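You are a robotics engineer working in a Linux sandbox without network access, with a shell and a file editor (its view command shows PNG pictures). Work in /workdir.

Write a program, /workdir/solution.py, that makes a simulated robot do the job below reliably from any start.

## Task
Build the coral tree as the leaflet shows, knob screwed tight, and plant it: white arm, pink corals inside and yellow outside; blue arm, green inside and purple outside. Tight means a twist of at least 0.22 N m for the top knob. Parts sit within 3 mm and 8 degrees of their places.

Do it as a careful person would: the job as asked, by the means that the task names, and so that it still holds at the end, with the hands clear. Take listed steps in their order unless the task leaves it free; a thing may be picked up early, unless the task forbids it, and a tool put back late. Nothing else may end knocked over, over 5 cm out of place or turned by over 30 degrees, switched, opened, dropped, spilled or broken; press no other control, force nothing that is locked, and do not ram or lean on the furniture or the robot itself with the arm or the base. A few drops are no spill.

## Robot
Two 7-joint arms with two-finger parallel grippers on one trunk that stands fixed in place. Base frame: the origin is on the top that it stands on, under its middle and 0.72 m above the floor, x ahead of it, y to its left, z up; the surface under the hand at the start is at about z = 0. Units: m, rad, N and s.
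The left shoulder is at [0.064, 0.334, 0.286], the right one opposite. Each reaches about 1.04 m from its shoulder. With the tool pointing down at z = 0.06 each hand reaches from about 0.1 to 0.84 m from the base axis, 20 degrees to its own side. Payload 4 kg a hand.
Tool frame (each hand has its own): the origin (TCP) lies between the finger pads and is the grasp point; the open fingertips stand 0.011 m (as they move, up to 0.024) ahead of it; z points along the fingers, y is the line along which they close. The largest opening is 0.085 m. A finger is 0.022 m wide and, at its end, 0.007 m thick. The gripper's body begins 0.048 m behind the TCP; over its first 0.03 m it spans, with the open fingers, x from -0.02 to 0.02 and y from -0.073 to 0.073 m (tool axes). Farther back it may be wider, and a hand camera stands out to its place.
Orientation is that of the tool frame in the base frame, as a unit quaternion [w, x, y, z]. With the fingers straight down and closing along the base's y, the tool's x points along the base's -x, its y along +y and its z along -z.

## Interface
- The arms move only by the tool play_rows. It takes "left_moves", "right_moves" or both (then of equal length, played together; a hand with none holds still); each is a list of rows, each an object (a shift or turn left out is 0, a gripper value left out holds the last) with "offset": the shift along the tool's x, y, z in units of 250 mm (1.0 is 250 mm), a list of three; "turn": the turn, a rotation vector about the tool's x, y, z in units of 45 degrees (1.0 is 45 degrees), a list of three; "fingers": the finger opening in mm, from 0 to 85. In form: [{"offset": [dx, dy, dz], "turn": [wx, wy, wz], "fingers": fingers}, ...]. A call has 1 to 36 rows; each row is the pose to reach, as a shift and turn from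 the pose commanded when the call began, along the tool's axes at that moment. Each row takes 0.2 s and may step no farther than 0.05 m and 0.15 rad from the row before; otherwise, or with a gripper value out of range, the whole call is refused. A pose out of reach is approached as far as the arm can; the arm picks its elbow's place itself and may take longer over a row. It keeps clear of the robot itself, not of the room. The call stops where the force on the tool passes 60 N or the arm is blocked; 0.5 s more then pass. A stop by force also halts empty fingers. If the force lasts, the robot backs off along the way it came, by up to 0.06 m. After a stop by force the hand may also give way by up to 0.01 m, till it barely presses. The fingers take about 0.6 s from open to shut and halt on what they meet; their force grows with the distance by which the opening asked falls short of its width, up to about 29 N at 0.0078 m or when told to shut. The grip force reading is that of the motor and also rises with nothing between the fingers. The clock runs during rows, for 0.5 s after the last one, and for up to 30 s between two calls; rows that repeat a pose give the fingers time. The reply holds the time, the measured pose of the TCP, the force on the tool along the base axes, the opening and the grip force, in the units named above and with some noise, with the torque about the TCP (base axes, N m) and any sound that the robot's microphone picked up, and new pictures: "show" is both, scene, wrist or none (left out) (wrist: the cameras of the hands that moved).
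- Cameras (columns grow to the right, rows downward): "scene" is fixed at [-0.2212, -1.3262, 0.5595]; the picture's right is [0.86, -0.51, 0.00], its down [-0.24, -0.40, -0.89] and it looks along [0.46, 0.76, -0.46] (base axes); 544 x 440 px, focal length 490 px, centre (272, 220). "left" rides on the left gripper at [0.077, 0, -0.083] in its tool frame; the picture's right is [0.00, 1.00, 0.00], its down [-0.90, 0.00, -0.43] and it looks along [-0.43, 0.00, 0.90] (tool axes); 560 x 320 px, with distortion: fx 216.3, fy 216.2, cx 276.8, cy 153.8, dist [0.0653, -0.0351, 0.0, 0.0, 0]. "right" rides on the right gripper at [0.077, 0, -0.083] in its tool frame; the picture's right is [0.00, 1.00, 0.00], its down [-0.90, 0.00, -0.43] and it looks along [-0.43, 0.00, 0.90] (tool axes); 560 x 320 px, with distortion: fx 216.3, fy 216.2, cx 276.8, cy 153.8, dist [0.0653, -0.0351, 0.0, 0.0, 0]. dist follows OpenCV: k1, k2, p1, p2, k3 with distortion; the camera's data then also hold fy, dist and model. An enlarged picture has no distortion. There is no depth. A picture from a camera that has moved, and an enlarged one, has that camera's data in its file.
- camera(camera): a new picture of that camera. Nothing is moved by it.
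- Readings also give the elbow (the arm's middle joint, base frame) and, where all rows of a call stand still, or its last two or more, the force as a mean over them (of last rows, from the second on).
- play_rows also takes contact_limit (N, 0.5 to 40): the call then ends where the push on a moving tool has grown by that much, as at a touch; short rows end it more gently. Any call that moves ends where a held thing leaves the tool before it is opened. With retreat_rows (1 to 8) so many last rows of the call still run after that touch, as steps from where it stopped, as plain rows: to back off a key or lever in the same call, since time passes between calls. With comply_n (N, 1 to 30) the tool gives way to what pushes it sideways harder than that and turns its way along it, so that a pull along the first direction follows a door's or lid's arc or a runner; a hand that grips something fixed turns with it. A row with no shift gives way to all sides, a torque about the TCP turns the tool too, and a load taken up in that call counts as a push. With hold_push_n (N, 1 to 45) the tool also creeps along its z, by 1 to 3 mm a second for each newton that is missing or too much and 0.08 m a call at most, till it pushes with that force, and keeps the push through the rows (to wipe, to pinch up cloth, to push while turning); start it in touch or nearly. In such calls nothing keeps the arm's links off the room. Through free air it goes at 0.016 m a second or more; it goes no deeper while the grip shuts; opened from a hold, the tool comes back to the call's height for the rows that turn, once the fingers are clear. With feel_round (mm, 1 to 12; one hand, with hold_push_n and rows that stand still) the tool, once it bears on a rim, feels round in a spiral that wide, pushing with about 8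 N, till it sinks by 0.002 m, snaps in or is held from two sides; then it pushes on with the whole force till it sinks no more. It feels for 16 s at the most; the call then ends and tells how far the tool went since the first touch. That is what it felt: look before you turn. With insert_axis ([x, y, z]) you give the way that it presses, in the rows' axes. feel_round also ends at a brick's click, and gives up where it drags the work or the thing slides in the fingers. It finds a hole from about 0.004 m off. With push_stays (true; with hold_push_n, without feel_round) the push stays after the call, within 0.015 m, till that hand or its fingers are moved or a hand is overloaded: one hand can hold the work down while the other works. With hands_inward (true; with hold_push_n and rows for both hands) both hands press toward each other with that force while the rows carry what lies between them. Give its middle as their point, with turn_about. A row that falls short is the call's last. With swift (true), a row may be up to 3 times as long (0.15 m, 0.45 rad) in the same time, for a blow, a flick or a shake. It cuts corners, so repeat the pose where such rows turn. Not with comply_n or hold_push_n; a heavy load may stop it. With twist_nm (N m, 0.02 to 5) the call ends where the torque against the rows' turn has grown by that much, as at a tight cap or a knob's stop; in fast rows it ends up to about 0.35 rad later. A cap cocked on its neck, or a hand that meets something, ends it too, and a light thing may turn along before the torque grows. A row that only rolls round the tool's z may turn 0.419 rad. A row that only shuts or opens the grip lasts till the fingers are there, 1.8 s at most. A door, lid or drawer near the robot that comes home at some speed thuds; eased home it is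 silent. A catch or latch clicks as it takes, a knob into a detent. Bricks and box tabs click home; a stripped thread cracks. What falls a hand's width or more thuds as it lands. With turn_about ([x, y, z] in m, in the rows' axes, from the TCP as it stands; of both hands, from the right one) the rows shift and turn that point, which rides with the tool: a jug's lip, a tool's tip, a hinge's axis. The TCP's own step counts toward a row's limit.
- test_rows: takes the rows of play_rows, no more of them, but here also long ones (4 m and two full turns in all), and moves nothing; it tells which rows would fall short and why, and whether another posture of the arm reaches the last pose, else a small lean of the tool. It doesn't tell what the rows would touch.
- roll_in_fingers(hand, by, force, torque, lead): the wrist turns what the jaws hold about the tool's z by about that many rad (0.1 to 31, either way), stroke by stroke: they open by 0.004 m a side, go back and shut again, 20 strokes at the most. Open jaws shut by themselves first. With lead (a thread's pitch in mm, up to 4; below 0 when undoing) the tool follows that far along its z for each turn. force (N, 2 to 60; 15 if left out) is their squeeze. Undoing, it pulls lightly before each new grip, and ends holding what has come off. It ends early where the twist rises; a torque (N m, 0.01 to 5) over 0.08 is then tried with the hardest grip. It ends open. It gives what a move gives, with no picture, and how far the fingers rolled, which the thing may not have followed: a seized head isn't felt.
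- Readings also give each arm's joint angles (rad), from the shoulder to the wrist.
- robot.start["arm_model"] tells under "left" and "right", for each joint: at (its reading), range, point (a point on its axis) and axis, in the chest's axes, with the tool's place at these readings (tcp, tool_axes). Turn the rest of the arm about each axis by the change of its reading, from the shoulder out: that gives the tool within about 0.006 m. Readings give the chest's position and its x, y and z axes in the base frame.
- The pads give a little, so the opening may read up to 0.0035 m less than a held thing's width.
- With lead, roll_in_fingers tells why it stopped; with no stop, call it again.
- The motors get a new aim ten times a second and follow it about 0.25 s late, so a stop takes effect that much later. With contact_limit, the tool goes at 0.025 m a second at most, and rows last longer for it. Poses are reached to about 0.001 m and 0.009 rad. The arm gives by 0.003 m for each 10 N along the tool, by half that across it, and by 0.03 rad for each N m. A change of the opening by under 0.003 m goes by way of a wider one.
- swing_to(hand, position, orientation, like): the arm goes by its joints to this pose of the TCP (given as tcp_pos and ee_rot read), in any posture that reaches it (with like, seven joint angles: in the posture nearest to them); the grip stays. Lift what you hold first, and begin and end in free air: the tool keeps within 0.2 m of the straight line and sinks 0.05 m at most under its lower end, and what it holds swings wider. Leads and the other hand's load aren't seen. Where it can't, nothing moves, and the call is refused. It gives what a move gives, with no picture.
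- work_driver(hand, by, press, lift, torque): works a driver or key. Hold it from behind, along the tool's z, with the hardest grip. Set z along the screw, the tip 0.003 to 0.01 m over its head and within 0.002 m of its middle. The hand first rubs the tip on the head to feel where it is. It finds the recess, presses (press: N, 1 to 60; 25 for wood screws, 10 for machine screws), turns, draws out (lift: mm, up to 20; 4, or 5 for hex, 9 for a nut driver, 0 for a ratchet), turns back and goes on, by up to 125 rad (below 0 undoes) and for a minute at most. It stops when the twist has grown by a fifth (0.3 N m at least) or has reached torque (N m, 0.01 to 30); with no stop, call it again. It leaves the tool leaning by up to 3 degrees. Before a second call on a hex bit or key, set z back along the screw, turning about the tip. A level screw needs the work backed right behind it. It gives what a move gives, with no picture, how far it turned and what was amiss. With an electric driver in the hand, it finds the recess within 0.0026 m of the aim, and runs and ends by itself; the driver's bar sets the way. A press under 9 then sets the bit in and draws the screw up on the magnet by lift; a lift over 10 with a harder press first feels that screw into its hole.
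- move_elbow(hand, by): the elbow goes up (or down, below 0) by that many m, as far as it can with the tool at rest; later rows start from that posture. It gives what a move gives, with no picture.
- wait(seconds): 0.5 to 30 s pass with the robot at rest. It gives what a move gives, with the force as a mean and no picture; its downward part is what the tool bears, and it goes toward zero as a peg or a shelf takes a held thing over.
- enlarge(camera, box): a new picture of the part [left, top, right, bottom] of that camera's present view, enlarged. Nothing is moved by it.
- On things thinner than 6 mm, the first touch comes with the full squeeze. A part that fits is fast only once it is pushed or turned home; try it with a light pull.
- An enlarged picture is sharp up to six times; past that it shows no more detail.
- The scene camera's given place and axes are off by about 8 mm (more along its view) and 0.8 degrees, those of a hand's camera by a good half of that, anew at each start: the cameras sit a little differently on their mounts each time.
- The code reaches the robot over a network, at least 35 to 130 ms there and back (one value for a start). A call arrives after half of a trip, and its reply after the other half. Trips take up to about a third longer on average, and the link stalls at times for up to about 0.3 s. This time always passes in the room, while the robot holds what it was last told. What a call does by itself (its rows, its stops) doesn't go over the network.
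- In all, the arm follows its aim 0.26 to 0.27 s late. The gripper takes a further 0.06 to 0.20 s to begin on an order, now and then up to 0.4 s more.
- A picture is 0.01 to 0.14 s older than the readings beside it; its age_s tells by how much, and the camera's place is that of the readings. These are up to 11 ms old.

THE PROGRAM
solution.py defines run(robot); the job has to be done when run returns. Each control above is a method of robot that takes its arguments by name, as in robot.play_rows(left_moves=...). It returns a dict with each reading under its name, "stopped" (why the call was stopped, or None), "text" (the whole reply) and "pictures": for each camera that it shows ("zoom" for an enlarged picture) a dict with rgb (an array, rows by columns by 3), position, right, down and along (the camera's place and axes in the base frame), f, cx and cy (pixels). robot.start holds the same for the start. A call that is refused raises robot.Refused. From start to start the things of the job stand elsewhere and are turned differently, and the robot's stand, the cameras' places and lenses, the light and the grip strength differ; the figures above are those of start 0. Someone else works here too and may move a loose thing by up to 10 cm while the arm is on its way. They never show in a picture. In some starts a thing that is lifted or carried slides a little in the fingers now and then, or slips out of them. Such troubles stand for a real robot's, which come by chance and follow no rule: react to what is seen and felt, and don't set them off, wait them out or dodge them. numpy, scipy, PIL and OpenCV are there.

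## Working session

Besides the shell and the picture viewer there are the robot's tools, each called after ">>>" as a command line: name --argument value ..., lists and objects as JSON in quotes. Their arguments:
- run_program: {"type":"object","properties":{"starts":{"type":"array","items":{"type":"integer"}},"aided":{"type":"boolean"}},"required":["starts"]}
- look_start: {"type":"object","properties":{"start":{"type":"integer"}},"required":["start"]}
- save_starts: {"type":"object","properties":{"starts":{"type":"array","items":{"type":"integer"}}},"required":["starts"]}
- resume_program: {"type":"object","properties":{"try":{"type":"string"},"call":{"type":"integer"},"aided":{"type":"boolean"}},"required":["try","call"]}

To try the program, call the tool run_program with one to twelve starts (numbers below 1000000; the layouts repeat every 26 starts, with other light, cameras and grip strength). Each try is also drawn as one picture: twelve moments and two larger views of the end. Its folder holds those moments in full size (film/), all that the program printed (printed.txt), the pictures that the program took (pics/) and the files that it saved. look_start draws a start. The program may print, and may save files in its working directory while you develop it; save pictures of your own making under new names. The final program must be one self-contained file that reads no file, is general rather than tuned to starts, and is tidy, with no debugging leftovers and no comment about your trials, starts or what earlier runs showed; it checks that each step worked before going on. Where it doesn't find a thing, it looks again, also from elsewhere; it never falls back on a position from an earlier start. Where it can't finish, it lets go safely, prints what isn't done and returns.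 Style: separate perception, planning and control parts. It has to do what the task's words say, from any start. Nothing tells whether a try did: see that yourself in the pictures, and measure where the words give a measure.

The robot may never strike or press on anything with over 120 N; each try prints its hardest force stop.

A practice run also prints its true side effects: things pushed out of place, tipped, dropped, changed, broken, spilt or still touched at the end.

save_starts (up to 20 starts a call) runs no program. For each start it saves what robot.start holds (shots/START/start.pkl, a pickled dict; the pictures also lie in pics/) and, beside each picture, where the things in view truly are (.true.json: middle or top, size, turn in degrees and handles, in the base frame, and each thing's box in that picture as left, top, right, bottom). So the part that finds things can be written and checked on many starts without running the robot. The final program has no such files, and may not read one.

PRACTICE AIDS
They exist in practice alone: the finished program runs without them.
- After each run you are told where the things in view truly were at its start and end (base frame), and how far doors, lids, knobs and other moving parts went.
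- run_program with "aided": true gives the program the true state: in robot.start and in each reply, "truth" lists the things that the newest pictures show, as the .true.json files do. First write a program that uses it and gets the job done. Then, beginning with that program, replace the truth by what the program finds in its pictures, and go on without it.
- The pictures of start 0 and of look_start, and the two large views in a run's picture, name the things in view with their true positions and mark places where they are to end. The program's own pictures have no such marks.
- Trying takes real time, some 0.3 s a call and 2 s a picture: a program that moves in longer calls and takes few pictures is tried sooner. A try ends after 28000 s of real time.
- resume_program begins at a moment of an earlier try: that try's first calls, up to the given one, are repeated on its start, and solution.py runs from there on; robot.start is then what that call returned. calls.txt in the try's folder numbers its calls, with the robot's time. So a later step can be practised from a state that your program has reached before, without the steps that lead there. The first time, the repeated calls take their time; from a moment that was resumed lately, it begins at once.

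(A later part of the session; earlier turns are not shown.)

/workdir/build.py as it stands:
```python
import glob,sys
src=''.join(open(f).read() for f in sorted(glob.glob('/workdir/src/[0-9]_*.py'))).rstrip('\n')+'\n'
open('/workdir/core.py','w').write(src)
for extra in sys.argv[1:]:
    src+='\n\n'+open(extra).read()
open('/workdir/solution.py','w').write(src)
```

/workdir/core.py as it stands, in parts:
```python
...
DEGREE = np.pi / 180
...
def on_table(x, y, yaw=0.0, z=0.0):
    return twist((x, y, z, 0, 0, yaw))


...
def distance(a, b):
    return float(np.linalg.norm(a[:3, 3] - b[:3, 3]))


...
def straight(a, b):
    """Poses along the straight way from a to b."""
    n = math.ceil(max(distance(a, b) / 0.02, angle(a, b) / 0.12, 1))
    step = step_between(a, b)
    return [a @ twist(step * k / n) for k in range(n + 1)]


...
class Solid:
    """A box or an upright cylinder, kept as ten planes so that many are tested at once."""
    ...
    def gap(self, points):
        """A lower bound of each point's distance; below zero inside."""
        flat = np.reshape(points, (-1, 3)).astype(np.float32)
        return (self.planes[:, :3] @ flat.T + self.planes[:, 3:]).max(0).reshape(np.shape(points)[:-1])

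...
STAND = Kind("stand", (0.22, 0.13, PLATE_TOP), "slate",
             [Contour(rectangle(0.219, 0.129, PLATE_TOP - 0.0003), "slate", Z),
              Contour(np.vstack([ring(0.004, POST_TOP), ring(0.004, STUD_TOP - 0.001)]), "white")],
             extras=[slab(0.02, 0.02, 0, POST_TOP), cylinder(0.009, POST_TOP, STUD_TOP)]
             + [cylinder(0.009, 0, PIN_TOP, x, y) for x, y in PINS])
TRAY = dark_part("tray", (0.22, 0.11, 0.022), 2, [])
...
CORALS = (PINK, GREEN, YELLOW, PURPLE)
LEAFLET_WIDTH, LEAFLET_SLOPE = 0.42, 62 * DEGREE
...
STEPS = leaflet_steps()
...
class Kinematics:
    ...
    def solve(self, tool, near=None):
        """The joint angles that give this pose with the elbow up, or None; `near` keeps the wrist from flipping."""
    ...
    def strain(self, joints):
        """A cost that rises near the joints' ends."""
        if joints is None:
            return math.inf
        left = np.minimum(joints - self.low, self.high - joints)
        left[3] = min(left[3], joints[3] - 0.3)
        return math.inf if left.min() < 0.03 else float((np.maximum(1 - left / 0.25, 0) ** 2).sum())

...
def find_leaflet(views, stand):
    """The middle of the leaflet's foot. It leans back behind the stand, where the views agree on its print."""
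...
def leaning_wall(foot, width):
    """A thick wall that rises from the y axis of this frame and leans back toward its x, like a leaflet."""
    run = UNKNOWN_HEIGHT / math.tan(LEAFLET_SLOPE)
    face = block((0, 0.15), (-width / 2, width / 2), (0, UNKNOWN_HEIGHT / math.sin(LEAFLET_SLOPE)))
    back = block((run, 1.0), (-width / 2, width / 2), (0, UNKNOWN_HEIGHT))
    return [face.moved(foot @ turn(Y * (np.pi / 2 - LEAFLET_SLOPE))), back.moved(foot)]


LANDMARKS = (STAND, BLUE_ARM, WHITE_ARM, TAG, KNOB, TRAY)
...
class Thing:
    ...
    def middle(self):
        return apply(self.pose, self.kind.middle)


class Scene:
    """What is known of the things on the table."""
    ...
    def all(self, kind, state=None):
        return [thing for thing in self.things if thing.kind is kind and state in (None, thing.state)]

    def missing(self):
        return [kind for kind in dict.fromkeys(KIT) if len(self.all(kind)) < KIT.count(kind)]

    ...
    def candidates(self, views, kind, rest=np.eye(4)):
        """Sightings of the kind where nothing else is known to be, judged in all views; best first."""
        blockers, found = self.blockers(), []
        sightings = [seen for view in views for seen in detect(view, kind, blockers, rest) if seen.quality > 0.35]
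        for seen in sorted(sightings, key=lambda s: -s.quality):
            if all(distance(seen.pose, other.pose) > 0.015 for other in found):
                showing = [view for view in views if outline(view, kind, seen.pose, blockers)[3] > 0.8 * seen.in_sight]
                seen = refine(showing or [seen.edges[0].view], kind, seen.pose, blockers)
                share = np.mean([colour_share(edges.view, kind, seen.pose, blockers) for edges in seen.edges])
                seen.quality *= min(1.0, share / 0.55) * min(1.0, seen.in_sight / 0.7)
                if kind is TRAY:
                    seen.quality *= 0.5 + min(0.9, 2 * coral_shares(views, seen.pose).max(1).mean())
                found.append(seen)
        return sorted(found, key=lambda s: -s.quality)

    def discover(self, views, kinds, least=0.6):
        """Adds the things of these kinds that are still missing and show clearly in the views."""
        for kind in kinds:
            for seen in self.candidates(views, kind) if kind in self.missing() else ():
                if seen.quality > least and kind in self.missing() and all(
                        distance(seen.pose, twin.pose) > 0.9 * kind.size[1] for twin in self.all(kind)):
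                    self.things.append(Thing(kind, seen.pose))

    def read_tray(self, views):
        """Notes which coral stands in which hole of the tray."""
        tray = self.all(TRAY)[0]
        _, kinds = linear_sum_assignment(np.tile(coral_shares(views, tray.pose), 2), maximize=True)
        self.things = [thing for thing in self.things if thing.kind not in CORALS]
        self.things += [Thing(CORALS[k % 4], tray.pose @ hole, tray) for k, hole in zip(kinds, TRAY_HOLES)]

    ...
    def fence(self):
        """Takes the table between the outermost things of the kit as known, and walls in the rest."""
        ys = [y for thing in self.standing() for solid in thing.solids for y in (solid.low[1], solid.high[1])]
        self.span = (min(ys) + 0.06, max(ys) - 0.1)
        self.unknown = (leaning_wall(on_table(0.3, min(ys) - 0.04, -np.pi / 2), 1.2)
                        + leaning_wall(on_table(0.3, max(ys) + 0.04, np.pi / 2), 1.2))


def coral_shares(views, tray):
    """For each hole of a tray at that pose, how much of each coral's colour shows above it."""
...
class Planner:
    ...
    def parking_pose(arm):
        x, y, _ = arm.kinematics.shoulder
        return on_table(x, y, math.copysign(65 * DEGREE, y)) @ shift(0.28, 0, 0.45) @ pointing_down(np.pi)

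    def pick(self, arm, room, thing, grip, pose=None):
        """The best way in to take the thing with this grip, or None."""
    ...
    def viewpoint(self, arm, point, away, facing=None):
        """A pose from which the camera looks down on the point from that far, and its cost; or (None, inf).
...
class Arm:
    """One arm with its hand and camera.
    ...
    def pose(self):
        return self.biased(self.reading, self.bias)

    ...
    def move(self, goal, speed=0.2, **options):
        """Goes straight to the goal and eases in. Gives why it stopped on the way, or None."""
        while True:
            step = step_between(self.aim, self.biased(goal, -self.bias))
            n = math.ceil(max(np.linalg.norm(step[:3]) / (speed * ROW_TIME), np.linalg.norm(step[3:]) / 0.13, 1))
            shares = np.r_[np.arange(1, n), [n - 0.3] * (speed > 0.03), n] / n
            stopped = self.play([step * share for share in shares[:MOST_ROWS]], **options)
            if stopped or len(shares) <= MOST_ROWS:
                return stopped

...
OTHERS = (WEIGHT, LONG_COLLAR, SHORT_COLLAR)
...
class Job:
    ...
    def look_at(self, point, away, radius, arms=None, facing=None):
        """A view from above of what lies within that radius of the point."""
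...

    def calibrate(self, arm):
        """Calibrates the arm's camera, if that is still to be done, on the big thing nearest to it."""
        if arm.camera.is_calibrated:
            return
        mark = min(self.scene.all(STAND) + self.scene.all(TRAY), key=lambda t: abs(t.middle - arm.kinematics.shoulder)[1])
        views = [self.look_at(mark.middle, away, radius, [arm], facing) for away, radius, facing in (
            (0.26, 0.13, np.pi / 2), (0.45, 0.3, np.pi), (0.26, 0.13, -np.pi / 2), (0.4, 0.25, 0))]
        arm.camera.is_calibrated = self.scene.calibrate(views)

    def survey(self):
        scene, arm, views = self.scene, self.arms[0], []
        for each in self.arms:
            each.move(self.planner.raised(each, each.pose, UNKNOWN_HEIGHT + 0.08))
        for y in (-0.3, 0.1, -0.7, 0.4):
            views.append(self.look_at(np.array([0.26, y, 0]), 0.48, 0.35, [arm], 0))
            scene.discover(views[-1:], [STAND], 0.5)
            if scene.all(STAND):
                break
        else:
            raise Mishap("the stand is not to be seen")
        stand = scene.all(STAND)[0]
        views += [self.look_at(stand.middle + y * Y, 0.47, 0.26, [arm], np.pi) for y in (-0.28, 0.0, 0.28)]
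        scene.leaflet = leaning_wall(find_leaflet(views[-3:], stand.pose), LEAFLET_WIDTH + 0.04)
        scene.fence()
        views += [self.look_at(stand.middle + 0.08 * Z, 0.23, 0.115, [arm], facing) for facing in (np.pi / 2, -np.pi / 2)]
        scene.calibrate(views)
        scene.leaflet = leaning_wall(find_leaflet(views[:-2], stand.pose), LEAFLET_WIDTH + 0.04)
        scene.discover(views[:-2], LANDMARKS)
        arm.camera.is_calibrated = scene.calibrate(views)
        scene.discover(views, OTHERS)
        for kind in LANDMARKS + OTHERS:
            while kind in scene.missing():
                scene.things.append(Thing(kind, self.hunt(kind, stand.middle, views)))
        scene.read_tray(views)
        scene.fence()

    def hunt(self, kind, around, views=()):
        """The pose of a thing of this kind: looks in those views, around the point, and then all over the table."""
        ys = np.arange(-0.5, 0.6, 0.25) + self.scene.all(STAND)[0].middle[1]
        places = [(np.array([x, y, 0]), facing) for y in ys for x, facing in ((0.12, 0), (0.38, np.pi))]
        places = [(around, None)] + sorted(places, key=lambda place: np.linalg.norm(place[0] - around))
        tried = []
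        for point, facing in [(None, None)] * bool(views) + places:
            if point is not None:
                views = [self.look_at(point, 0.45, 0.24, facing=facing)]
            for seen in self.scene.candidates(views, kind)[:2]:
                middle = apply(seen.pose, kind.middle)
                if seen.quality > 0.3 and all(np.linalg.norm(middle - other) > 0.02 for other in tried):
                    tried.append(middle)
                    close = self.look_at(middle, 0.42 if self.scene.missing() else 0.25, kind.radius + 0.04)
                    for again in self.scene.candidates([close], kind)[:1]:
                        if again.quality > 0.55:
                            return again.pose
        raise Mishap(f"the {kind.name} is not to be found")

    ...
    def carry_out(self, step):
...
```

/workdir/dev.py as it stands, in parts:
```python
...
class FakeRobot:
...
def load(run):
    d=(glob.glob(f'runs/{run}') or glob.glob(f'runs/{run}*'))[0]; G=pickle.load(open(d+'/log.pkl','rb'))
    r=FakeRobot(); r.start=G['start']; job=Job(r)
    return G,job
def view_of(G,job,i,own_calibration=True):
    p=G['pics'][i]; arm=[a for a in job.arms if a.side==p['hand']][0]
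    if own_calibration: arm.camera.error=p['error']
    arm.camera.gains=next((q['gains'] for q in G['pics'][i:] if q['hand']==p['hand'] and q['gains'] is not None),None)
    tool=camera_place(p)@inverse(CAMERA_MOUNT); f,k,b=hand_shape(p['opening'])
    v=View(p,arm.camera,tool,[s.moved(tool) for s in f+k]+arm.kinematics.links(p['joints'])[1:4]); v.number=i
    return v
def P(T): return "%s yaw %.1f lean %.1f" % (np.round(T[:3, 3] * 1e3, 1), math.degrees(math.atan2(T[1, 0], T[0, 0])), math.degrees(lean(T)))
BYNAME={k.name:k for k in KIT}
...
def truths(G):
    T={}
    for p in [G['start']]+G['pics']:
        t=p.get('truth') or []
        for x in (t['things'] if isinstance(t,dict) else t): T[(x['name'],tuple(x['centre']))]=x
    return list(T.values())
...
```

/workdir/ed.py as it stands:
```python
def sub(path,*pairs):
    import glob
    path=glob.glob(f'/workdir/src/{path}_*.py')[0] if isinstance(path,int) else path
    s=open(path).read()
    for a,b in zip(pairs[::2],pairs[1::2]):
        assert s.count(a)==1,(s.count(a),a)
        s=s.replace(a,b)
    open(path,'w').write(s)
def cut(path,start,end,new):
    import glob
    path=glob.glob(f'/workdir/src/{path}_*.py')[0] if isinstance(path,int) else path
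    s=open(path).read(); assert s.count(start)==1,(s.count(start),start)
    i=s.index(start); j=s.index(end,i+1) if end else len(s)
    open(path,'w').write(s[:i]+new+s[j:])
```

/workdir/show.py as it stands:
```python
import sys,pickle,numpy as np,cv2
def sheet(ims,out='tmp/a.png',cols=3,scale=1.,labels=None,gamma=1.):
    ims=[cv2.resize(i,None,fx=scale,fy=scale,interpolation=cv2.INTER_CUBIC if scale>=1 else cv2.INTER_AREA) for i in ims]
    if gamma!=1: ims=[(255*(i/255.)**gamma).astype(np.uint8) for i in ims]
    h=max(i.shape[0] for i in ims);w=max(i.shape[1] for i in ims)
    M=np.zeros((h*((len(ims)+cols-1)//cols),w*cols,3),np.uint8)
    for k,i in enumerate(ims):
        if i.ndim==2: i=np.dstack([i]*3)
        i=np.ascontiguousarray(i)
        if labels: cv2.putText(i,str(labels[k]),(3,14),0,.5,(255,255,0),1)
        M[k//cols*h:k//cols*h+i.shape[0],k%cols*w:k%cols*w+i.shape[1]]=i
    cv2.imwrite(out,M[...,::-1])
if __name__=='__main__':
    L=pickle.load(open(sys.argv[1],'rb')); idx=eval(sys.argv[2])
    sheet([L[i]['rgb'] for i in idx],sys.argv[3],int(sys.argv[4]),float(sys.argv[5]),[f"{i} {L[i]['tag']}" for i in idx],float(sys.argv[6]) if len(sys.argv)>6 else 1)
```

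```bash
cd /workdir; python - <<'E'
from ed import *
sub(4,'''                    seen.quality *= 0.5 + min(0.9, 2 * coral_shares(views, seen.pose).max(1).mean())
''','''                    seen.quality *= 0.5 + min(0.9, 2 * coral_shares(views, seen.pose).max(1).mean())
                if kind not in LANDMARKS and any(solid.gap(seen.pose[:3, 3]) < 0.01 for solid in self.unknown):
                    seen.quality *= 0.7
''','def discover(self, views, kinds, least=0.6):','def discover(self, views, kinds, least=0.56):')
sub(7,'''        for kind in LANDMARKS + OTHERS:
            while kind in scene.missing():
                scene.things.append(Thing(kind, self.hunt(kind, stand.middle, views)))
        scene.read_tray(views)
        scene.fence()
''','''        for kind in LANDMARKS + OTHERS:
            while kind in scene.missing():
                scene.things.append(Thing(kind, self.hunt(kind, stand.middle, views)))
                scene.fence()
        scene.read_tray(views)
''','''        scene.discover(views, OTHERS)
''','''        scene.fence()
        scene.discover(views, OTHERS)
''','''            if point is not None:
                views = [self.look_at(point, 0.45, 0.24, facing=facing)]
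''','''            if point is not None:
                views = self.glance(point, 0.45, 0.24, facing)
''','''                    close = self.look_at(middle, 0.42 if self.scene.missing() else 0.25, kind.radius + 0.04)
                    for again in self.scene.candidates([close], kind)[:1]:
''','''                    close = self.glance(middle, 0.25, kind.radius + 0.04) or self.glance(middle, 0.45, kind.radius + 0.04)
                    for again in self.scene.candidates(close, kind)[:1]:
''','''    def calibrate(self, arm):
''','''    def glance(self, point, away, radius, facing=None):
        """Like look_at, but gives a list, which is empty if no camera can get there."""
        if all(self.planner.viewpoint(arm, point, away, facing)[0] is None for arm in self.arms):
            return []
        return [self.look_at(point, away, radius, facing=facing)]

    def calibrate(self, arm):
''')
E
python build.py logx.py
```

```text
(no output)
```

>>> run_program --starts '[0,3]' --aided true

```text
start 0: the program ran to its end; ended at 50 s after 16 calls; force stops 0; side effects: none; picture: runs/013_start0/film.png
truly, at the start (base frame, m): ballast weight middle [0.162, -0.366, 0.008], turned -104.0 degrees; ballast weight middle [0.395, -0.311, 0.008], turned -84.0 degrees; long collar middle [0.105, -0.747, 0.025], turned -65.0 degrees; white arm middle [0.248, -0.917, 0.006], turned -6.0 degrees; long collar middle [0.161, -0.674, 0.025], turned -97.0 degrees; blue arm middle [0.273, -0.825, 0.006], turned 1.0 degrees; short collar middle [0.298, -0.75, 0.013], turned -85.0 degrees; number tag middle [0.337, -0.678, 0.004], turned -88.0 degrees; pink coral middle [0.186, -0.188, 0.033], turned -103.0 degrees; pink coral middle [0.304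, -0.158, 0.033], turned -53.0 degrees; yellow coral middle [0.356, -0.171, 0.041], turned -103.0 degrees; yellow coral middle [0.238, -0.2, 0.041], turned -53.0 degrees; green coral middle [0.199, -0.133, 0.029], turned -103.0 degrees; green coral middle [0.291, -0.213, 0.029], turned -53.0 degrees; purple coral middle [0.251, -0.146, 0.037], turned -103.0 degrees; purple coral middle [0.343, -0.225, 0.037], turned -53.0 degrees
truly, at the end (base frame, m): ballast weight middle [0.162, -0.366, 0.008], turned -104.0 degrees; ballast weight middle [0.395, -0.311, 0.008], turned -84.0 degrees; long collar middle [0.105, -0.747, 0.025], turned -65.0 degrees; white arm middle [0.248, -0.917, 0.006], turned -6.0 degrees; long collar middle [0.161, -0.674, 0.025], turned -97.0 degrees; blue arm middle [0.273, -0.825, 0.006], turned 1.0 degrees; short collar middle [0.298, -0.75, 0.013], turned -85.0 degrees; number tag middle [0.337, -0.678, 0.004], turned -88.0 degrees; pink coral middle [0.186, -0.188, 0.033], turned -103.0 degrees; pink coral middle [0.304, -0.158, 0.033], turned -53.0 degrees; yellow coral middle [0.356, -0.171, 0.041], turned -103.0 degrees; yellow coral middle [0.238, -0.2, 0.041], turned -53.0 degrees; green coral middle [0.199, -0.133, 0.029], turned -103.0 degrees; green coral middle [0.291, -0.213, 0.029], turned -53.0 degrees; purple coral middle [0.251, -0.146, 0.037], turned -103.0 degrees; purple coral middle [0.343, -0.225, 0.037], turned -53.0 degrees
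Traceback (most recent call last):
  File "solution.py", line 1676, in run
    _run(_Spy(robot))
    ~~~~^^^^^^^^^^^^^
  File "solution.py", line 1604, in run
    job.carry_out(step)
    ~~~~~~~~~~~~~^^^^^^
  File "solution.py", line 1589, in carry_out
    best = self.planner.transfer(thing, seat, limit=best.cost if best else math.inf) or best
           ~~~~~~~~~~~~~~~~~~~~~^^^^^^^^^^^^^^^^^^^^^^^^^^^^^^^^^^^^^^^^^^^^^^^^^^^^
  File "solution.py", line 1168, in transfer
    pick = puts and self.pick(arm, room, thing, grip, pose)
                    ~~~~~~~~~^^^^^^^^^^^^^^^^^^^^^^^^^^^^^^
  File "solution.py", line 1132, in pick
    ways = [(Z, 0.0)] + [(-grasp[:3, 2], 0.5)] * (grasp[2, 2] > -0.97 and not thing.kind.peg)
                        ~~~~~~~~~~~~~~~~~~~~~~~^~~~~~~~~~~~~~~~~~~~~~~~~~~~~~~~~~~~~~~~~~~~~~
TypeError: can't multiply sequence by non-int of type 'numpy.bool'

sim 50 s, real 41 s, 16 calls, 7 pictures

start 3: the program ran to its end; ended at 46 s after 17 calls; force stops 0; side effects: none; picture: runs/013_start3/film.png
truly, at the start (base frame, m): ballast weight middle [0.108, 0.061, 0.008], turned -117.0 degrees; ballast weight middle [0.415, 0.061, 0.008], turned -117.0 degrees; long collar middle [0.146, -0.329, 0.025], turned -69.0 degrees; white arm middle [0.312, -0.529, 0.006], turned 11.0 degrees; long collar middle [0.131, -0.197, 0.025], turned -87.0 degrees; blue arm middle [0.321, -0.422, 0.006], turned 0.0 degrees; short collar middle [0.341, -0.318, 0.013], turned -67.0 degrees; number tag middle [0.403, -0.213, 0.004], turned -81.0 degrees; pink coral middle [0.287, 0.199, 0.033], turned -103.0 degrees; pink coral middle [0.405, 0.229, 0.033], turned -53.0 degrees; yellow coral middle [0.457, 0.216, 0.041], turned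 -103.0 degrees; yellow coral middle [0.339, 0.186, 0.041], turned -53.0 degrees; green coral middle [0.299, 0.254, 0.029], turned -103.0 degrees; green coral middle [0.392, 0.174, 0.029], turned -53.0 degrees; purple coral middle [0.352, 0.241, 0.037], turned -103.0 degrees; purple coral middle [0.445, 0.162, 0.037], turned -53.0 degrees
truly, at the end (base frame, m): ballast weight middle [0.108, 0.061, 0.008], turned -117.0 degrees; ballast weight middle [0.415, 0.061, 0.008], turned -117.0 degrees; long collar middle [0.146, -0.329, 0.025], turned -69.0 degrees; white arm middle [0.312, -0.529, 0.006], turned 11.0 degrees; long collar middle [0.131, -0.197, 0.025], turned -87.0 degrees; blue arm middle [0.321, -0.422, 0.006], turned 0.0 degrees; short collar middle [0.341, -0.318, 0.013], turned -67.0 degrees; number tag middle [0.403, -0.213, 0.004], turned -81.0 degrees; pink coral middle [0.287, 0.199, 0.033], turned -103.0 degrees; pink coral middle [0.405, 0.229, 0.033], turned -53.0 degrees; yellow coral middle [0.457, 0.216, 0.041], turned -103.0 degrees; yellow coral middle [0.339, 0.186, 0.041], turned -53.0 degrees; green coral middle [0.299, 0.254, 0.029], turned -103.0 degrees; green coral middle [0.392, 0.174, 0.029], turned -53.0 degrees; purple coral middle [0.352, 0.241, 0.037], turned -103.0 degrees; purple coral middle [0.445, 0.162, 0.037], turned -53.0 degrees
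Traceback (most recent call last):
  File "solution.py", line 1676, in run
    _run(_Spy(robot))
    ~~~~^^^^^^^^^^^^^
  File "solution.py", line 1604, in run
    job.carry_out(step)
    ~~~~~~~~~~~~~^^^^^^
  File "solution.py", line 1589, in carry_out
    best = self.planner.transfer(thing, seat, limit=best.cost if best else math.inf) or best
           ~~~~~~~~~~~~~~~~~~~~~^^^^^^^^^^^^^^^^^^^^^^^^^^^^^^^^^^^^^^^^^^^^^^^^^^^^
  File "solution.py", line 1168, in transfer
    pick = puts and self.pick(arm, room, thing, grip, pose)
                    ~~~~~~~~~^^^^^^^^^^^^^^^^^^^^^^^^^^^^^^
  File "solution.py", line 1132, in pick
    ways = [(Z, 0.0)] + [(-grasp[:3, 2], 0.5)] * (grasp[2, 2] > -0.97 and not thing.kind.peg)
                        ~~~~~~~~~~~~~~~~~~~~~~~^~~~~~~~~~~~~~~~~~~~~~~~~~~~~~~~~~~~~~~~~~~~~~
TypeError: can't multiply sequence by non-int of type 'numpy.bool'

sim 46 s, real 42 s, 17 calls, 7 pictures
```

```bash
cd /workdir; ls shots/0 shots/0/pics; python - <<'E'
import json,glob
for s in range(26):
    T={}
    for f in glob.glob(f'shots/{s}/**/*.true.json',recursive=True):
        t=json.load(open(f))
        for x in (t['things'] if isinstance(t,dict) else t): T[(x['name'],tuple(x['centre']))]=x
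    if s==0:
        for x in T.values(): print(str(x)[:200])
    names=[x['name'] for x in T.values()]
    print(s,len(names),[ (x['name'][:6],x['centre'][:2],x['yaw']) for x in T.values() if x['name'] in('tree foot','top knob') or 'leaf' in x['name'] or 'tray' in x['name']])
E
```

```text
shots/0:
pics
start.pkl

shots/0/pics:
000_left.json
000_left.png
000_left.true.json
000_right.json
000_right.png
000_right.true.json
000_scene.json
000_scene.png
000_scene.true.json
{'name': 'ballast weight', 'centre': [0.162, -0.366, 0.008], 'size': [0.048, 0.06, 0.016], 'yaw': -104.0, 'tilt': 0, 'foot_top_z': [0.0, 0.016], 'box': [23, -88, 58, -56]}
{'name': 'ballast weight', 'centre': [0.395, -0.311, 0.008], 'size': [0.048, 0.06, 0.016], 'yaw': -84.0, 'tilt': 0, 'foot_top_z': [0.0, 0.016], 'box': [80, 39, 125, 79]}
{'name': 'long collar', 'centre': [0.105, -0.747, 0.025], 'size': [0.03, 0.03, 0.05], 'yaw': -65.0, 'tilt': 0, 'foot_top_z': [0.0, 0.05]}
{'name': 'white arm', 'centre': [0.248, -0.917, 0.006], 'size': [0.31, 0.036, 0.012], 'yaw': -6.0, 'tilt': 0, 'foot_top_z': [0.0, 0.012]}
{'name': 'long collar', 'centre': [0.161, -0.674, 0.025], 'size': [0.03, 0.03, 0.05], 'yaw': -97.0, 'tilt': 0, 'foot_top_z': [0.0, 0.05]}
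{'name': 'blue arm', 'centre': [0.273, -0.825, 0.006], 'size': [0.26, 0.036, 0.012], 'yaw': 1.0, 'tilt': 0, 'foot_top_z': [0.0, 0.012], 'box': [-17, 71, 56, 109]}
{'name': 'short collar', 'centre': [0.298, -0.75, 0.013], 'size': [0.03, 0.03, 0.025], 'yaw': -85.0, 'tilt': 0, 'foot_top_z': [0.0, 0.025], 'box': [13, 58, 88, 89]}
{'name': 'number tag', 'centre': [0.337, -0.678, 0.004], 'size': [0.048, 0.048, 0.008], 'yaw': -88.0, 'tilt': 0, 'foot_top_z': [0.0, 0.008], 'box': [-39, 35, -9, 73]}
{'name': 'pink coral', 'centre': [0.186, -0.188, 0.033], 'size': [0.028, 0.028, 0.054], 'yaw': -103.0, 'tilt': 0, 'foot_top_z': [0.006, 0.06], 'box': [118, -109, 148, -89]}
{'name': 'pink coral', 'centre': [0.304, -0.158, 0.033], 'size': [0.028, 0.028, 0.054], 'yaw': -53.0, 'tilt': 0, 'foot_top_z': [0.006, 0.06], 'box': [157, -20, 184, 7]}
{'name': 'yellow coral', 'centre': [0.356, -0.171, 0.041], 'size': [0.028, 0.029, 0.069], 'yaw': -103.0, 'tilt': 0, 'foot_top_z': [0.006, 0.075], 'box': [156, 23, 182, 44]}
{'name': 'yellow coral', 'centre': [0.238, -0.2, 0.041], 'size': [0.028, 0.029, 0.069], 'yaw': -53.0, 'tilt': 0, 'foot_top_z': [0.006, 0.075], 'box': [109, -84, 147, -45]}
{'name': 'green coral', 'centre': [0.199, -0.133, 0.029], 'size': [0.028, 0.028, 0.046], 'yaw': -103.0, 'tilt': 0, 'foot_top_z': [0.006, 0.052], 'box': [162, -112, 189, -81]}
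{'name': 'green coral', 'centre': [0.291, -0.213, 0.029], 'size': [0.028, 0.028, 0.046], 'yaw': -53.0, 'tilt': 0, 'foot_top_z': [0.006, 0.052], 'box': [122, -27, 146, -3]}
{'name': 'purple coral', 'centre': [0.251, -0.146, 0.037], 'size': [0.031, 0.028, 0.061], 'yaw': -103.0, 'tilt': 0, 'foot_top_z': [0.006, 0.067], 'box': [150, -67, 185, -35]}
{'name': 'purple coral', 'centre': [0.343, -0.225, 0.037], 'size': [0.031, 0.028, 0.061], 'yaw': -53.0, 'tilt': 0, 'foot_top_z': [0.006, 0.067], 'box': [115, 15, 148, 35]}
0 16 []
1 16 []
2 16 []
3 16 []
4 16 [('top kn', [0.401, -0.028], -69.0)]
5 16 []
6 16 []
7 16 []
8 16 [('top kn', [0.233, 0.187], -114.0)]
9 16 [('top kn', [0.395, -0.443], -108.0)]
10 16 []
11 16 []
12 16 []
13 16 [('top kn', [0.295, -0.311], -110.0), ('leafle', [0.562, -0.509], -92.0)]
14 16 []
15 16 []
16 16 []
17 16 []
18 16 []
19 16 []
20 16 []
21 16 [('top kn', [0.178, 0.003], -61.0)]
22 16 []
23 16 [('top kn', [0.275, -0.329], -124.0)]
24 16 []
25 16 []
```

```bash
cd /workdir; python - <<'E'
from ed import *
sub(5,"* (grasp[2, 2] > -0.97 and not thing.kind.peg)","* bool(grasp[2, 2] > -0.97 and not thing.kind.peg)")
sub(6,"[n - 0.3] * (speed > 0.03)","[n - 0.3] * bool(speed > 0.03)")
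E
python build.py logx.py
cat >> dev.py <<'E'
def snap(j):
    s = j.scene
    return dict(things=[(t.kind.name, t.pose.copy(), s.things.index(t.base) if t.base else None, t.state) for t in s.things], span=s.span,
                leaflet=[(x.pose, x.size) for x in s.leaflet], unknown=[(x.pose, x.size) for x in s.unknown])
def restore(job,S):
    s=job.scene; s.things=[Thing(BYNAME[n],p.copy(),None,st) for n,p,b,st in S['things']]
    for t,(n,p,b,st) in zip(s.things,S['things']): t.base=None if b is None else s.things[b]
    s.span=S['span']; s.leaflet=[Solid(*x) for x in S['leaflet']]; s.unknown=[Solid(*x) for x in S['unknown']]
E
cat > mkscenes.py <<'E'
from dev import *
import os
os.makedirs('scenes',exist_ok=True)
for d in (7,8,13,22,41,30,45,27,0,3):
    G,job=load('01[12]_start%d'%d); sc=job.scene; T=truths(G)
    V=[view_of(G,job,i,False) for i in range(1,7)]
    sc.discover(V[:1],[STAND],.5); sc.calibrate(V)
    sc.leaflet=leaning_wall(find_leaflet(V[:4],sc.things[0].pose),LEAFLET_WIDTH+.04)
    sc.discover(V[:4],LANDMARKS); sc.calibrate(V); sc.fence(); sc.discover(V,OTHERS,.5)
    for k in sc.missing():
        for t in T:
            if t['name']==k.name and k not in CORALS and all(np.linalg.norm(x.middle[:2]-t['centre'][:2])>.01 for x in sc.things): sc.things.append(Thing(k,on_table(*t['centre'][:2],(t['yaw']+90)*DEGREE)))
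    sc.read_tray(V); sc.fence(); print(d,sc.missing())
    pickle.dump(snap(job),open('scenes/%d.pkl'%(d%26),'wb'))
E
python mkscenes.py
cat > mock.py <<'E'
from dev import *
import core
CLOCK=[0]
def _set(a,pose):
    q=a.kinematics.solve(pose,a.joints)
    assert q is not None and a.kinematics.strain(q)<math.inf,('unreachable',P(pose),q)
    a.reading=a.aim=pose; a.joints=q
def move(a,goal,speed=.2,**k):
    CLOCK[0]+=distance(a.aim,goal)/speed+.7
    for p in straight(a.aim,goal): _set(a,p)
def swing(a,goal):
    q=a.kinematics.solve(goal); CLOCK[0]+=abs(q-a.joints).max()/.32+1; a.joints=q; _set(a,goal)
def fingers(a,o): a.opening=o or W[0]
W=[0]
Arm.move=move; Arm.swing=swing; Arm.set_fingers=fingers; Arm.photograph=lambda *a:None
Scene.update=lambda *a,**k:True
Job.check_load=lambda *a:True
Job.tighten=lambda *a:None
Job.calibrate=lambda j,a:setattr(a.camera,'is_calibrated',True)
f=Job.fetch; OUT=[]
def fetch(j,p):
    W[0]=p.grip.width
    OUT.append("%s%s:%s t%.0f o%.0f g%.0f c%.1f"%(p.thing.kind.name[:3],'' if p.seat.base and p.seat.base.kind is not TRAY else '*RELAY',p.arm.side[0],math.degrees(math.asin(p.grip.tool[2,0])),p.grip.tool[0,3]*1e3,(p.pick.opening-p.grip.width)*500,p.cost))
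    return f(j,p)
Job.fetch=fetch
def mock(n):
    r=FakeRobot(); r.start=pickle.load(open(f'shots/{n}/start.pkl','rb')); job=Job(r); restore(job,pickle.load(open(f'scenes/{n}.pkl','rb')))
    for a in job.arms: swing(a,job.planner.parking_pose(a)); a.is_parked=a.side=='left'
    job.arms[0].camera.is_calibrated=True
    return job
if __name__=='__main__':
  for n in sys.argv[1:]:
    job=mock(n); OUT.clear(); CLOCK[0]=0; t=time.time()
    try:
        for step in STEPS: job.carry_out(step)
    except Exception as e:
        import traceback; OUT.append('FAIL %s %r %s'%(step.kind.name,e,[f.name for f in traceback.extract_tb(e.__traceback__)]))
    print(n,'cpu %.0f sim %.0f'%(time.time()-t,CLOCK[0]),' | '.join(OUT))
E
python mock.py 0 1 3 4 7 8 13 15 19 22
```

```text
7 []
8 []
13 []
22 []
41 []
30 []
45 []
27 []
0 []
3 []
0 cpu 4 sim 29 bal:r t-12 o0 g11 c1.5 | FAIL ballast weight AttributeError("'NoneType' object has no attribute 'grip'") ['<module>', 'carry_out', 'fetch']
1 cpu 4 sim 444 bal:r t-12 o-0 g11 c0.7 | bal:l t24 o-0 g4 c6.5 | lon:r t-52 o-6 g11 c4.0 | whi:r t-24 o-35 g11 c1.6 | lon:r t-52 o0 g11 c2.9 | blu:r t-12 o33 g11 c0.9 | sho:r t24 o0 g11 c2.1 | num:r t-0 o0 g11 c0.3 | top:r t-0 o-0 g11 c2.2 | pin:r t-12 o2 g11 c1.4 | pin:r t-12 o2 g11 c1.6 | yel:r t-0 o0 g11 c0.4 | yel:r t-12 o0 g11 c1.6 | gre:r t-0 o0 g11 c0.4 | gre:r t-0 o0 g11 c1.0 | pur:r t-0 o0 g11 c0.5 | pur:r t-0 o0 g11 c0.4
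3 cpu 0 sim 78 bal:l t-12 o-0 g11 c2.9 | bal:r t-24 o0 g11 c2.2 | lon:r t-52 o6 g11 c2.8 | FAIL long collar Mishap('there is no clear way for the arm') ['<module>', 'carry_out', 'deliver', 'travel', 'follow_route']
4 cpu 3 sim 56 bal:r t-0 o0 g11 c2.7 | bal*RELAY:r t24 o-5 g11 c1.2 | FAIL ballast weight Mishap('there is no clear way for the arm') ['<module>', 'carry_out', 'deliver', 'travel', 'follow_route']
7 cpu 8 sim 501 bal:r t-12 o0 g11 c2.0 | bal*RELAY:r t-35 o-6 g11 c4.0 | bal:l t-24 o-0 g11 c3.6 | lon:r t62 o-6 g11 c5.4 | whi:r t-24 o35 g11 c1.7 | lon:r t-52 o-6 g11 c2.6 | blu:r t-0 o-45 g11 c1.0 | sho:r t-12 o-3 g11 c0.8 | num:r t-0 o0 g11 c0.2 | top:r t-0 o0 g11 c0.7 | pin:r t-12 o2 g11 c1.7 | pin:r t-12 o2 g11 c2.1 | yel:r t12 o0 g11 c0.8 | yel:r t12 o0 g11 c1.8 | gre:r t-0 o0 g11 c0.5 | gre:r t-12 o2 g11 c1.3 | pur:r t-0 o0 g11 c0.6 | pur:r t-12 o2 g11 c0.7
8 cpu 6 sim 65 bal:l t-12 o-0 g11 c3.0 | bal:r t-0 o0 g11 c2.5 | FAIL long collar AttributeError("'NoneType' object has no attribute 'grip'") ['<module>', 'carry_out', 'fetch']
13 cpu 13 sim 565 bal:r t-12 o-0 g11 c0.8 | bal*RELAY:r t-35 o6 g11 c2.9 | bal:r t-0 o0 g11 c1.9 | lon:r t-52 o0 g11 c3.5 | whi:r t-24 o-35 g11 c1.6 | lon:r t-52 o-6 g11 c2.7 | blu:r t-12 o33 g11 c1.0 | sho:r t-0 o-0 g11 c0.8 | num:r t-0 o-0 g11 c0.3 | top*RELAY:r t12 o0 g11 c0.5 | top:r t-0 o0 g11 c0.2 | pin:r t-12 o2 g11 c1.8 | pin*RELAY:l t-12 o2 g11 c4.5 | pin:r t-12 o2 g11 c3.0 | yel:r t-0 o0 g11 c0.8 | yel:l t12 o0 g11 c2.6 | gre:r t-12 o2 g11 c2.8 | gre:r t-35 o-5 g11 c3.1 | pur:r t12 o1 g11 c0.8 | pur:r t-24 o3 g11 c1.4
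15 cpu 12 sim 511 bal:r t-12 o0 g11 c1.0 | bal*RELAY:r t-24 o-5 g11 c1.9 | bal:r t-0 o0 g11 c1.9 | lon:r t62 o-0 g11 c5.0 | whi:r t-24 o35 g11 c1.7 | lon*RELAY:r t35 o5 g11 c2.2 | lon:r t-52 o-0 g11 c2.8 | blu:r t-12 o-33 g11 c1.0 | sho:r t-0 o-0 g11 c0.8 | num:r t-0 o-0 g11 c0.3 | top*RELAY:r t12 o1 g11 c0.7 | top:r t-0 o0 g11 c0.2 | pin:r t-12 o-2 g11 c1.7 | pin:r t-12 o-2 g11 c1.4 | yel:r t-12 o-0 g11 c0.8 | yel:r t-0 o-0 g11 c1.1 | gre:r t-0 o-0 g11 c0.3 | gre:r t-0 o0 g11 c0.5 | pur:r t-0 o-0 g11 c0.3 | pur:r t-0 o-0 g11 c0.6
19 cpu 19 sim 492 bal:r t-12 o-0 g11 c1.1 | bal:r t-12 o-0 g11 c0.9 | lon:r t-52 o6 g11 c3.9 | whi:r t-24 o35 g11 c1.6 | lon*RELAY:r t-35 o5 g11 c1.3 | lon:r t-52 o6 g11 c2.5 | blu:r t-12 o-33 g11 c1.0 | sho:r t-12 o-0 g11 c0.8 | num:r t-0 o-0 g11 c0.3 | top*RELAY:r t45 o-1 g11 c3.7 | top:r t-0 o0 g11 c0.4 | pin:r t-12 o-2 g11 c1.2 | pin:r t-12 o2 g11 c1.6 | yel:r t-0 o0 g11 c0.6 | yel:r t12 o-2 g11 c1.0 | gre:r t-0 o0 g11 c0.3 | gre:r t-0 o0 g11 c0.5 | pur:r t-0 o0 g11 c0.4 | pur:r t-0 o0 g11 c0.5
22 cpu 12 sim 505 bal:r t-12 o-0 g11 c1.2 | bal*RELAY:r t-24 o5 g11 c1.8 | bal:l t-24 o0 g11 c3.4 | lon:r t-52 o-0 g11 c3.7 | whi:r t-24 o-35 g11 c1.6 | lon:r t62 o-6 g11 c2.8 | blu:r t-0 o-45 g11 c1.0 | sho:r t-12 o3 g11 c0.8 | num:r t-0 o-0 g11 c0.3 | top*RELAY:r t45 o2 g11 c3.7 | top:r t-0 o0 g11 c0.4 | pin:r t-12 o2 g11 c1.5 | pin:r t-12 o2 g11 c2.3 | yel:r t-0 o0 g11 c0.4 | yel:r t-12 o0 g11 c1.9 | gre:r t-0 o0 g11 c0.5 | gre:r t-12 o2 g11 c1.3 | pur:r t-0 o0 g11 c0.6 | pur:r t-12 o2 g11 c0.7
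```

>>> run_program --starts '[1,19]' --aided true

```text
start 1: the program ran to its end; ended at 94 s after 34 calls; force stops 0; side effects: coral ballast1 is still touched; picture: runs/014_start1/film.png
truly, at the start (base frame, m): ballast weight middle [0.215, -0.334, 0.008], turned -106.0 degrees; ballast weight middle [0.414, -0.389, 0.008], turned -94.0 degrees; long collar middle [0.109, -0.686, 0.025], turned -103.0 degrees; white arm middle [0.368, -0.911, 0.006], turned 14.0 degrees; long collar middle [0.244, -0.737, 0.025], turned -85.0 degrees; blue arm middle [0.231, -0.799, 0.006], turned 3.0 degrees; short collar middle [0.247, -0.668, 0.013], turned -103.0 degrees; number tag middle [0.409, -0.709, 0.004], turned -63.0 degrees; pink coral middle [0.274, -0.232, 0.033], turned -83.0 degrees; pink coral middle [0.374, -0.163, 0.033], turned -33.0 degrees; yellow coral middle [0.428, -0.156, 0.041], turned -83.0 degrees; yellow coral middle [0.328, -0.225, 0.041], turned -33.0 degrees; green coral middle [0.267, -0.176, 0.029], turned -83.0 degrees; green coral middle [0.381, -0.218, 0.029], turned -33.0 degrees; purple coral middle [0.321, -0.17, 0.037], turned -83.0 degrees; purple coral middle [0.435, -0.212, 0.037], turned -33.0 degrees
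truly, at the end (base frame, m): ballast weight middle [0.215, -0.334, 0.008], turned -106.0 degrees; ballast weight middle [0.289, -0.59, 0.041], turned -90.0 degrees; long collar middle [0.109, -0.686, 0.025], turned -103.0 degrees; white arm middle [0.368, -0.911, 0.006], turned 14.0 degrees; long collar middle [0.244, -0.737, 0.025], turned -85.0 degrees; blue arm middle [0.231, -0.799, 0.006], turned 3.0 degrees; short collar middle [0.247, -0.668, 0.013], turned -103.0 degrees; number tag middle [0.409, -0.709, 0.004], turned -63.0 degrees; pink coral middle [0.274, -0.232, 0.033], turned -83.0 degrees; pink coral middle [0.374, -0.163, 0.033], turned -33.0 degrees; yellow coral middle [0.428, -0.156, 0.041], turned -83.0 degrees; yellow coral middle [0.328, -0.225, 0.041], turned -33.0 degrees; green coral middle [0.267, -0.176, 0.029], turned -83.0 degrees; green coral middle [0.381, -0.218, 0.029], turned -33.0 degrees; purple coral middle [0.321, -0.17, 0.037], turned -83.0 degrees; purple coral middle [0.435, -0.212, 0.037], turned -33.0 degrees
Traceback (most recent call last):
  File "solution.py", line 1676, in run
    _run(_Spy(robot))
    ~~~~^^^^^^^^^^^^^
  File "solution.py", line 1604, in run
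    job.carry_out(step)
    ~~~~~~~~~~~~~^^^^^^
  File "solution.py", line 1597, in carry_out
    self.deliver(best)
    ~~~~~~~~~~~~^^^^^^
  File "solution.py", line 1566, in deliver
    raise Mishap(f"the {thing.kind.name} does not go in")
<run_path>.Mishap: the ballast weight does not go in

sim 94 s, real 71 s, 34 calls, 12 pictures

start 19: the program ran to its end; ended at 143 s after 72 calls; force stops 0; side effects: none; picture: runs/014_start19/film.png
truly, at the start (base frame, m): ballast weight middle [0.167, -0.022, 0.008], turned -112.0 degrees; ballast weight middle [0.412, 0.029, 0.008], turned -107.0 degrees; long collar middle [0.159, -0.289, 0.025], turned -62.0 degrees; white arm middle [0.326, -0.553, 0.006], turned 2.0 degrees; long collar middle [0.284, -0.324, 0.025], turned -89.0 degrees; blue arm middle [0.402, -0.472, 0.006], turned -4.0 degrees; short collar middle [0.376, -0.379, 0.013], turned -84.0 degrees; number tag middle [0.459, -0.332, 0.004], turned -106.0 degrees; pink coral middle [0.137, 0.134, 0.033], turned -80.0 degrees; pink coral middle [0.233, 0.208, 0.033], turned -30.0 degrees; yellow coral middle [0.286, 0.218, 0.041], turned -80.0 degrees; yellow coral middle [0.19, 0.143, 0.041], turned -30.0 degrees; green coral middle [0.127, 0.189, 0.029], turned -80.0 degrees; green coral middle [0.243, 0.153, 0.029], turned -30.0 degrees; purple coral middle [0.18, 0.198, 0.037], turned -80.0 degrees; purple coral middle [0.297, 0.163, 0.037], turned -30.0 degrees
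truly, at the end (base frame, m): ballast weight middle [0.34, -0.099, 0.02], turned -90.0 degrees; ballast weight middle [0.34, -0.242, 0.02], turned -90.0 degrees; long collar middle [0.159, -0.289, 0.025], turned -62.0 degrees; white arm middle [0.326, -0.553, 0.006], turned 2.0 degrees; long collar middle [0.284, -0.324, 0.025], turned -89.0 degrees; blue arm middle [0.402, -0.472, 0.006], turned -4.0 degrees; short collar middle [0.376, -0.379, 0.013], turned -84.0 degrees; number tag middle [0.459, -0.332, 0.004], turned -106.0 degrees; pink coral middle [0.137, 0.134, 0.033], turned -80.0 degrees; pink coral middle [0.233, 0.208, 0.033], turned -30.0 degrees; yellow coral middle [0.286, 0.218, 0.041], turned -80.0 degrees; yellow coral middle [0.19, 0.143, 0.041], turned -30.0 degrees; green coral middle [0.127, 0.189, 0.029], turned -80.0 degrees; green coral middle [0.243, 0.153, 0.029], turned -30.0 degrees; purple coral middle [0.297, 0.163, 0.037], turned -30.0 degrees; top knob middle [0.333, -0.018, 0.018], turned -91.0 degrees
Traceback (most recent call last):
  File "solution.py", line 1676, in run
    _run(_Spy(robot))
    ~~~~^^^^^^^^^^^^^
  File "solution.py", line 1604, in run
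    job.carry_out(step)
    ~~~~~~~~~~~~~^^^^^^
  File "solution.py", line 1596, in carry_out
    self.fetch(best)
    ~~~~~~~~~~^^^^^^
  File "solution.py", line 1663, in _fetch
    log("FETCH", _plan(p)); _LOG["events"].append((_Spy.n, _snap(j))); return _f(j, p)
                                                                              ~~^^^^^^
  File "solution.py", line 1525, in fetch
    raise Mishap(f"the {thing.kind.name} is not between the fingers")
<run_path>.Mishap: the long collar is not between the fingers

sim 143 s, real 119 s, 72 calls, 21 pictures
```

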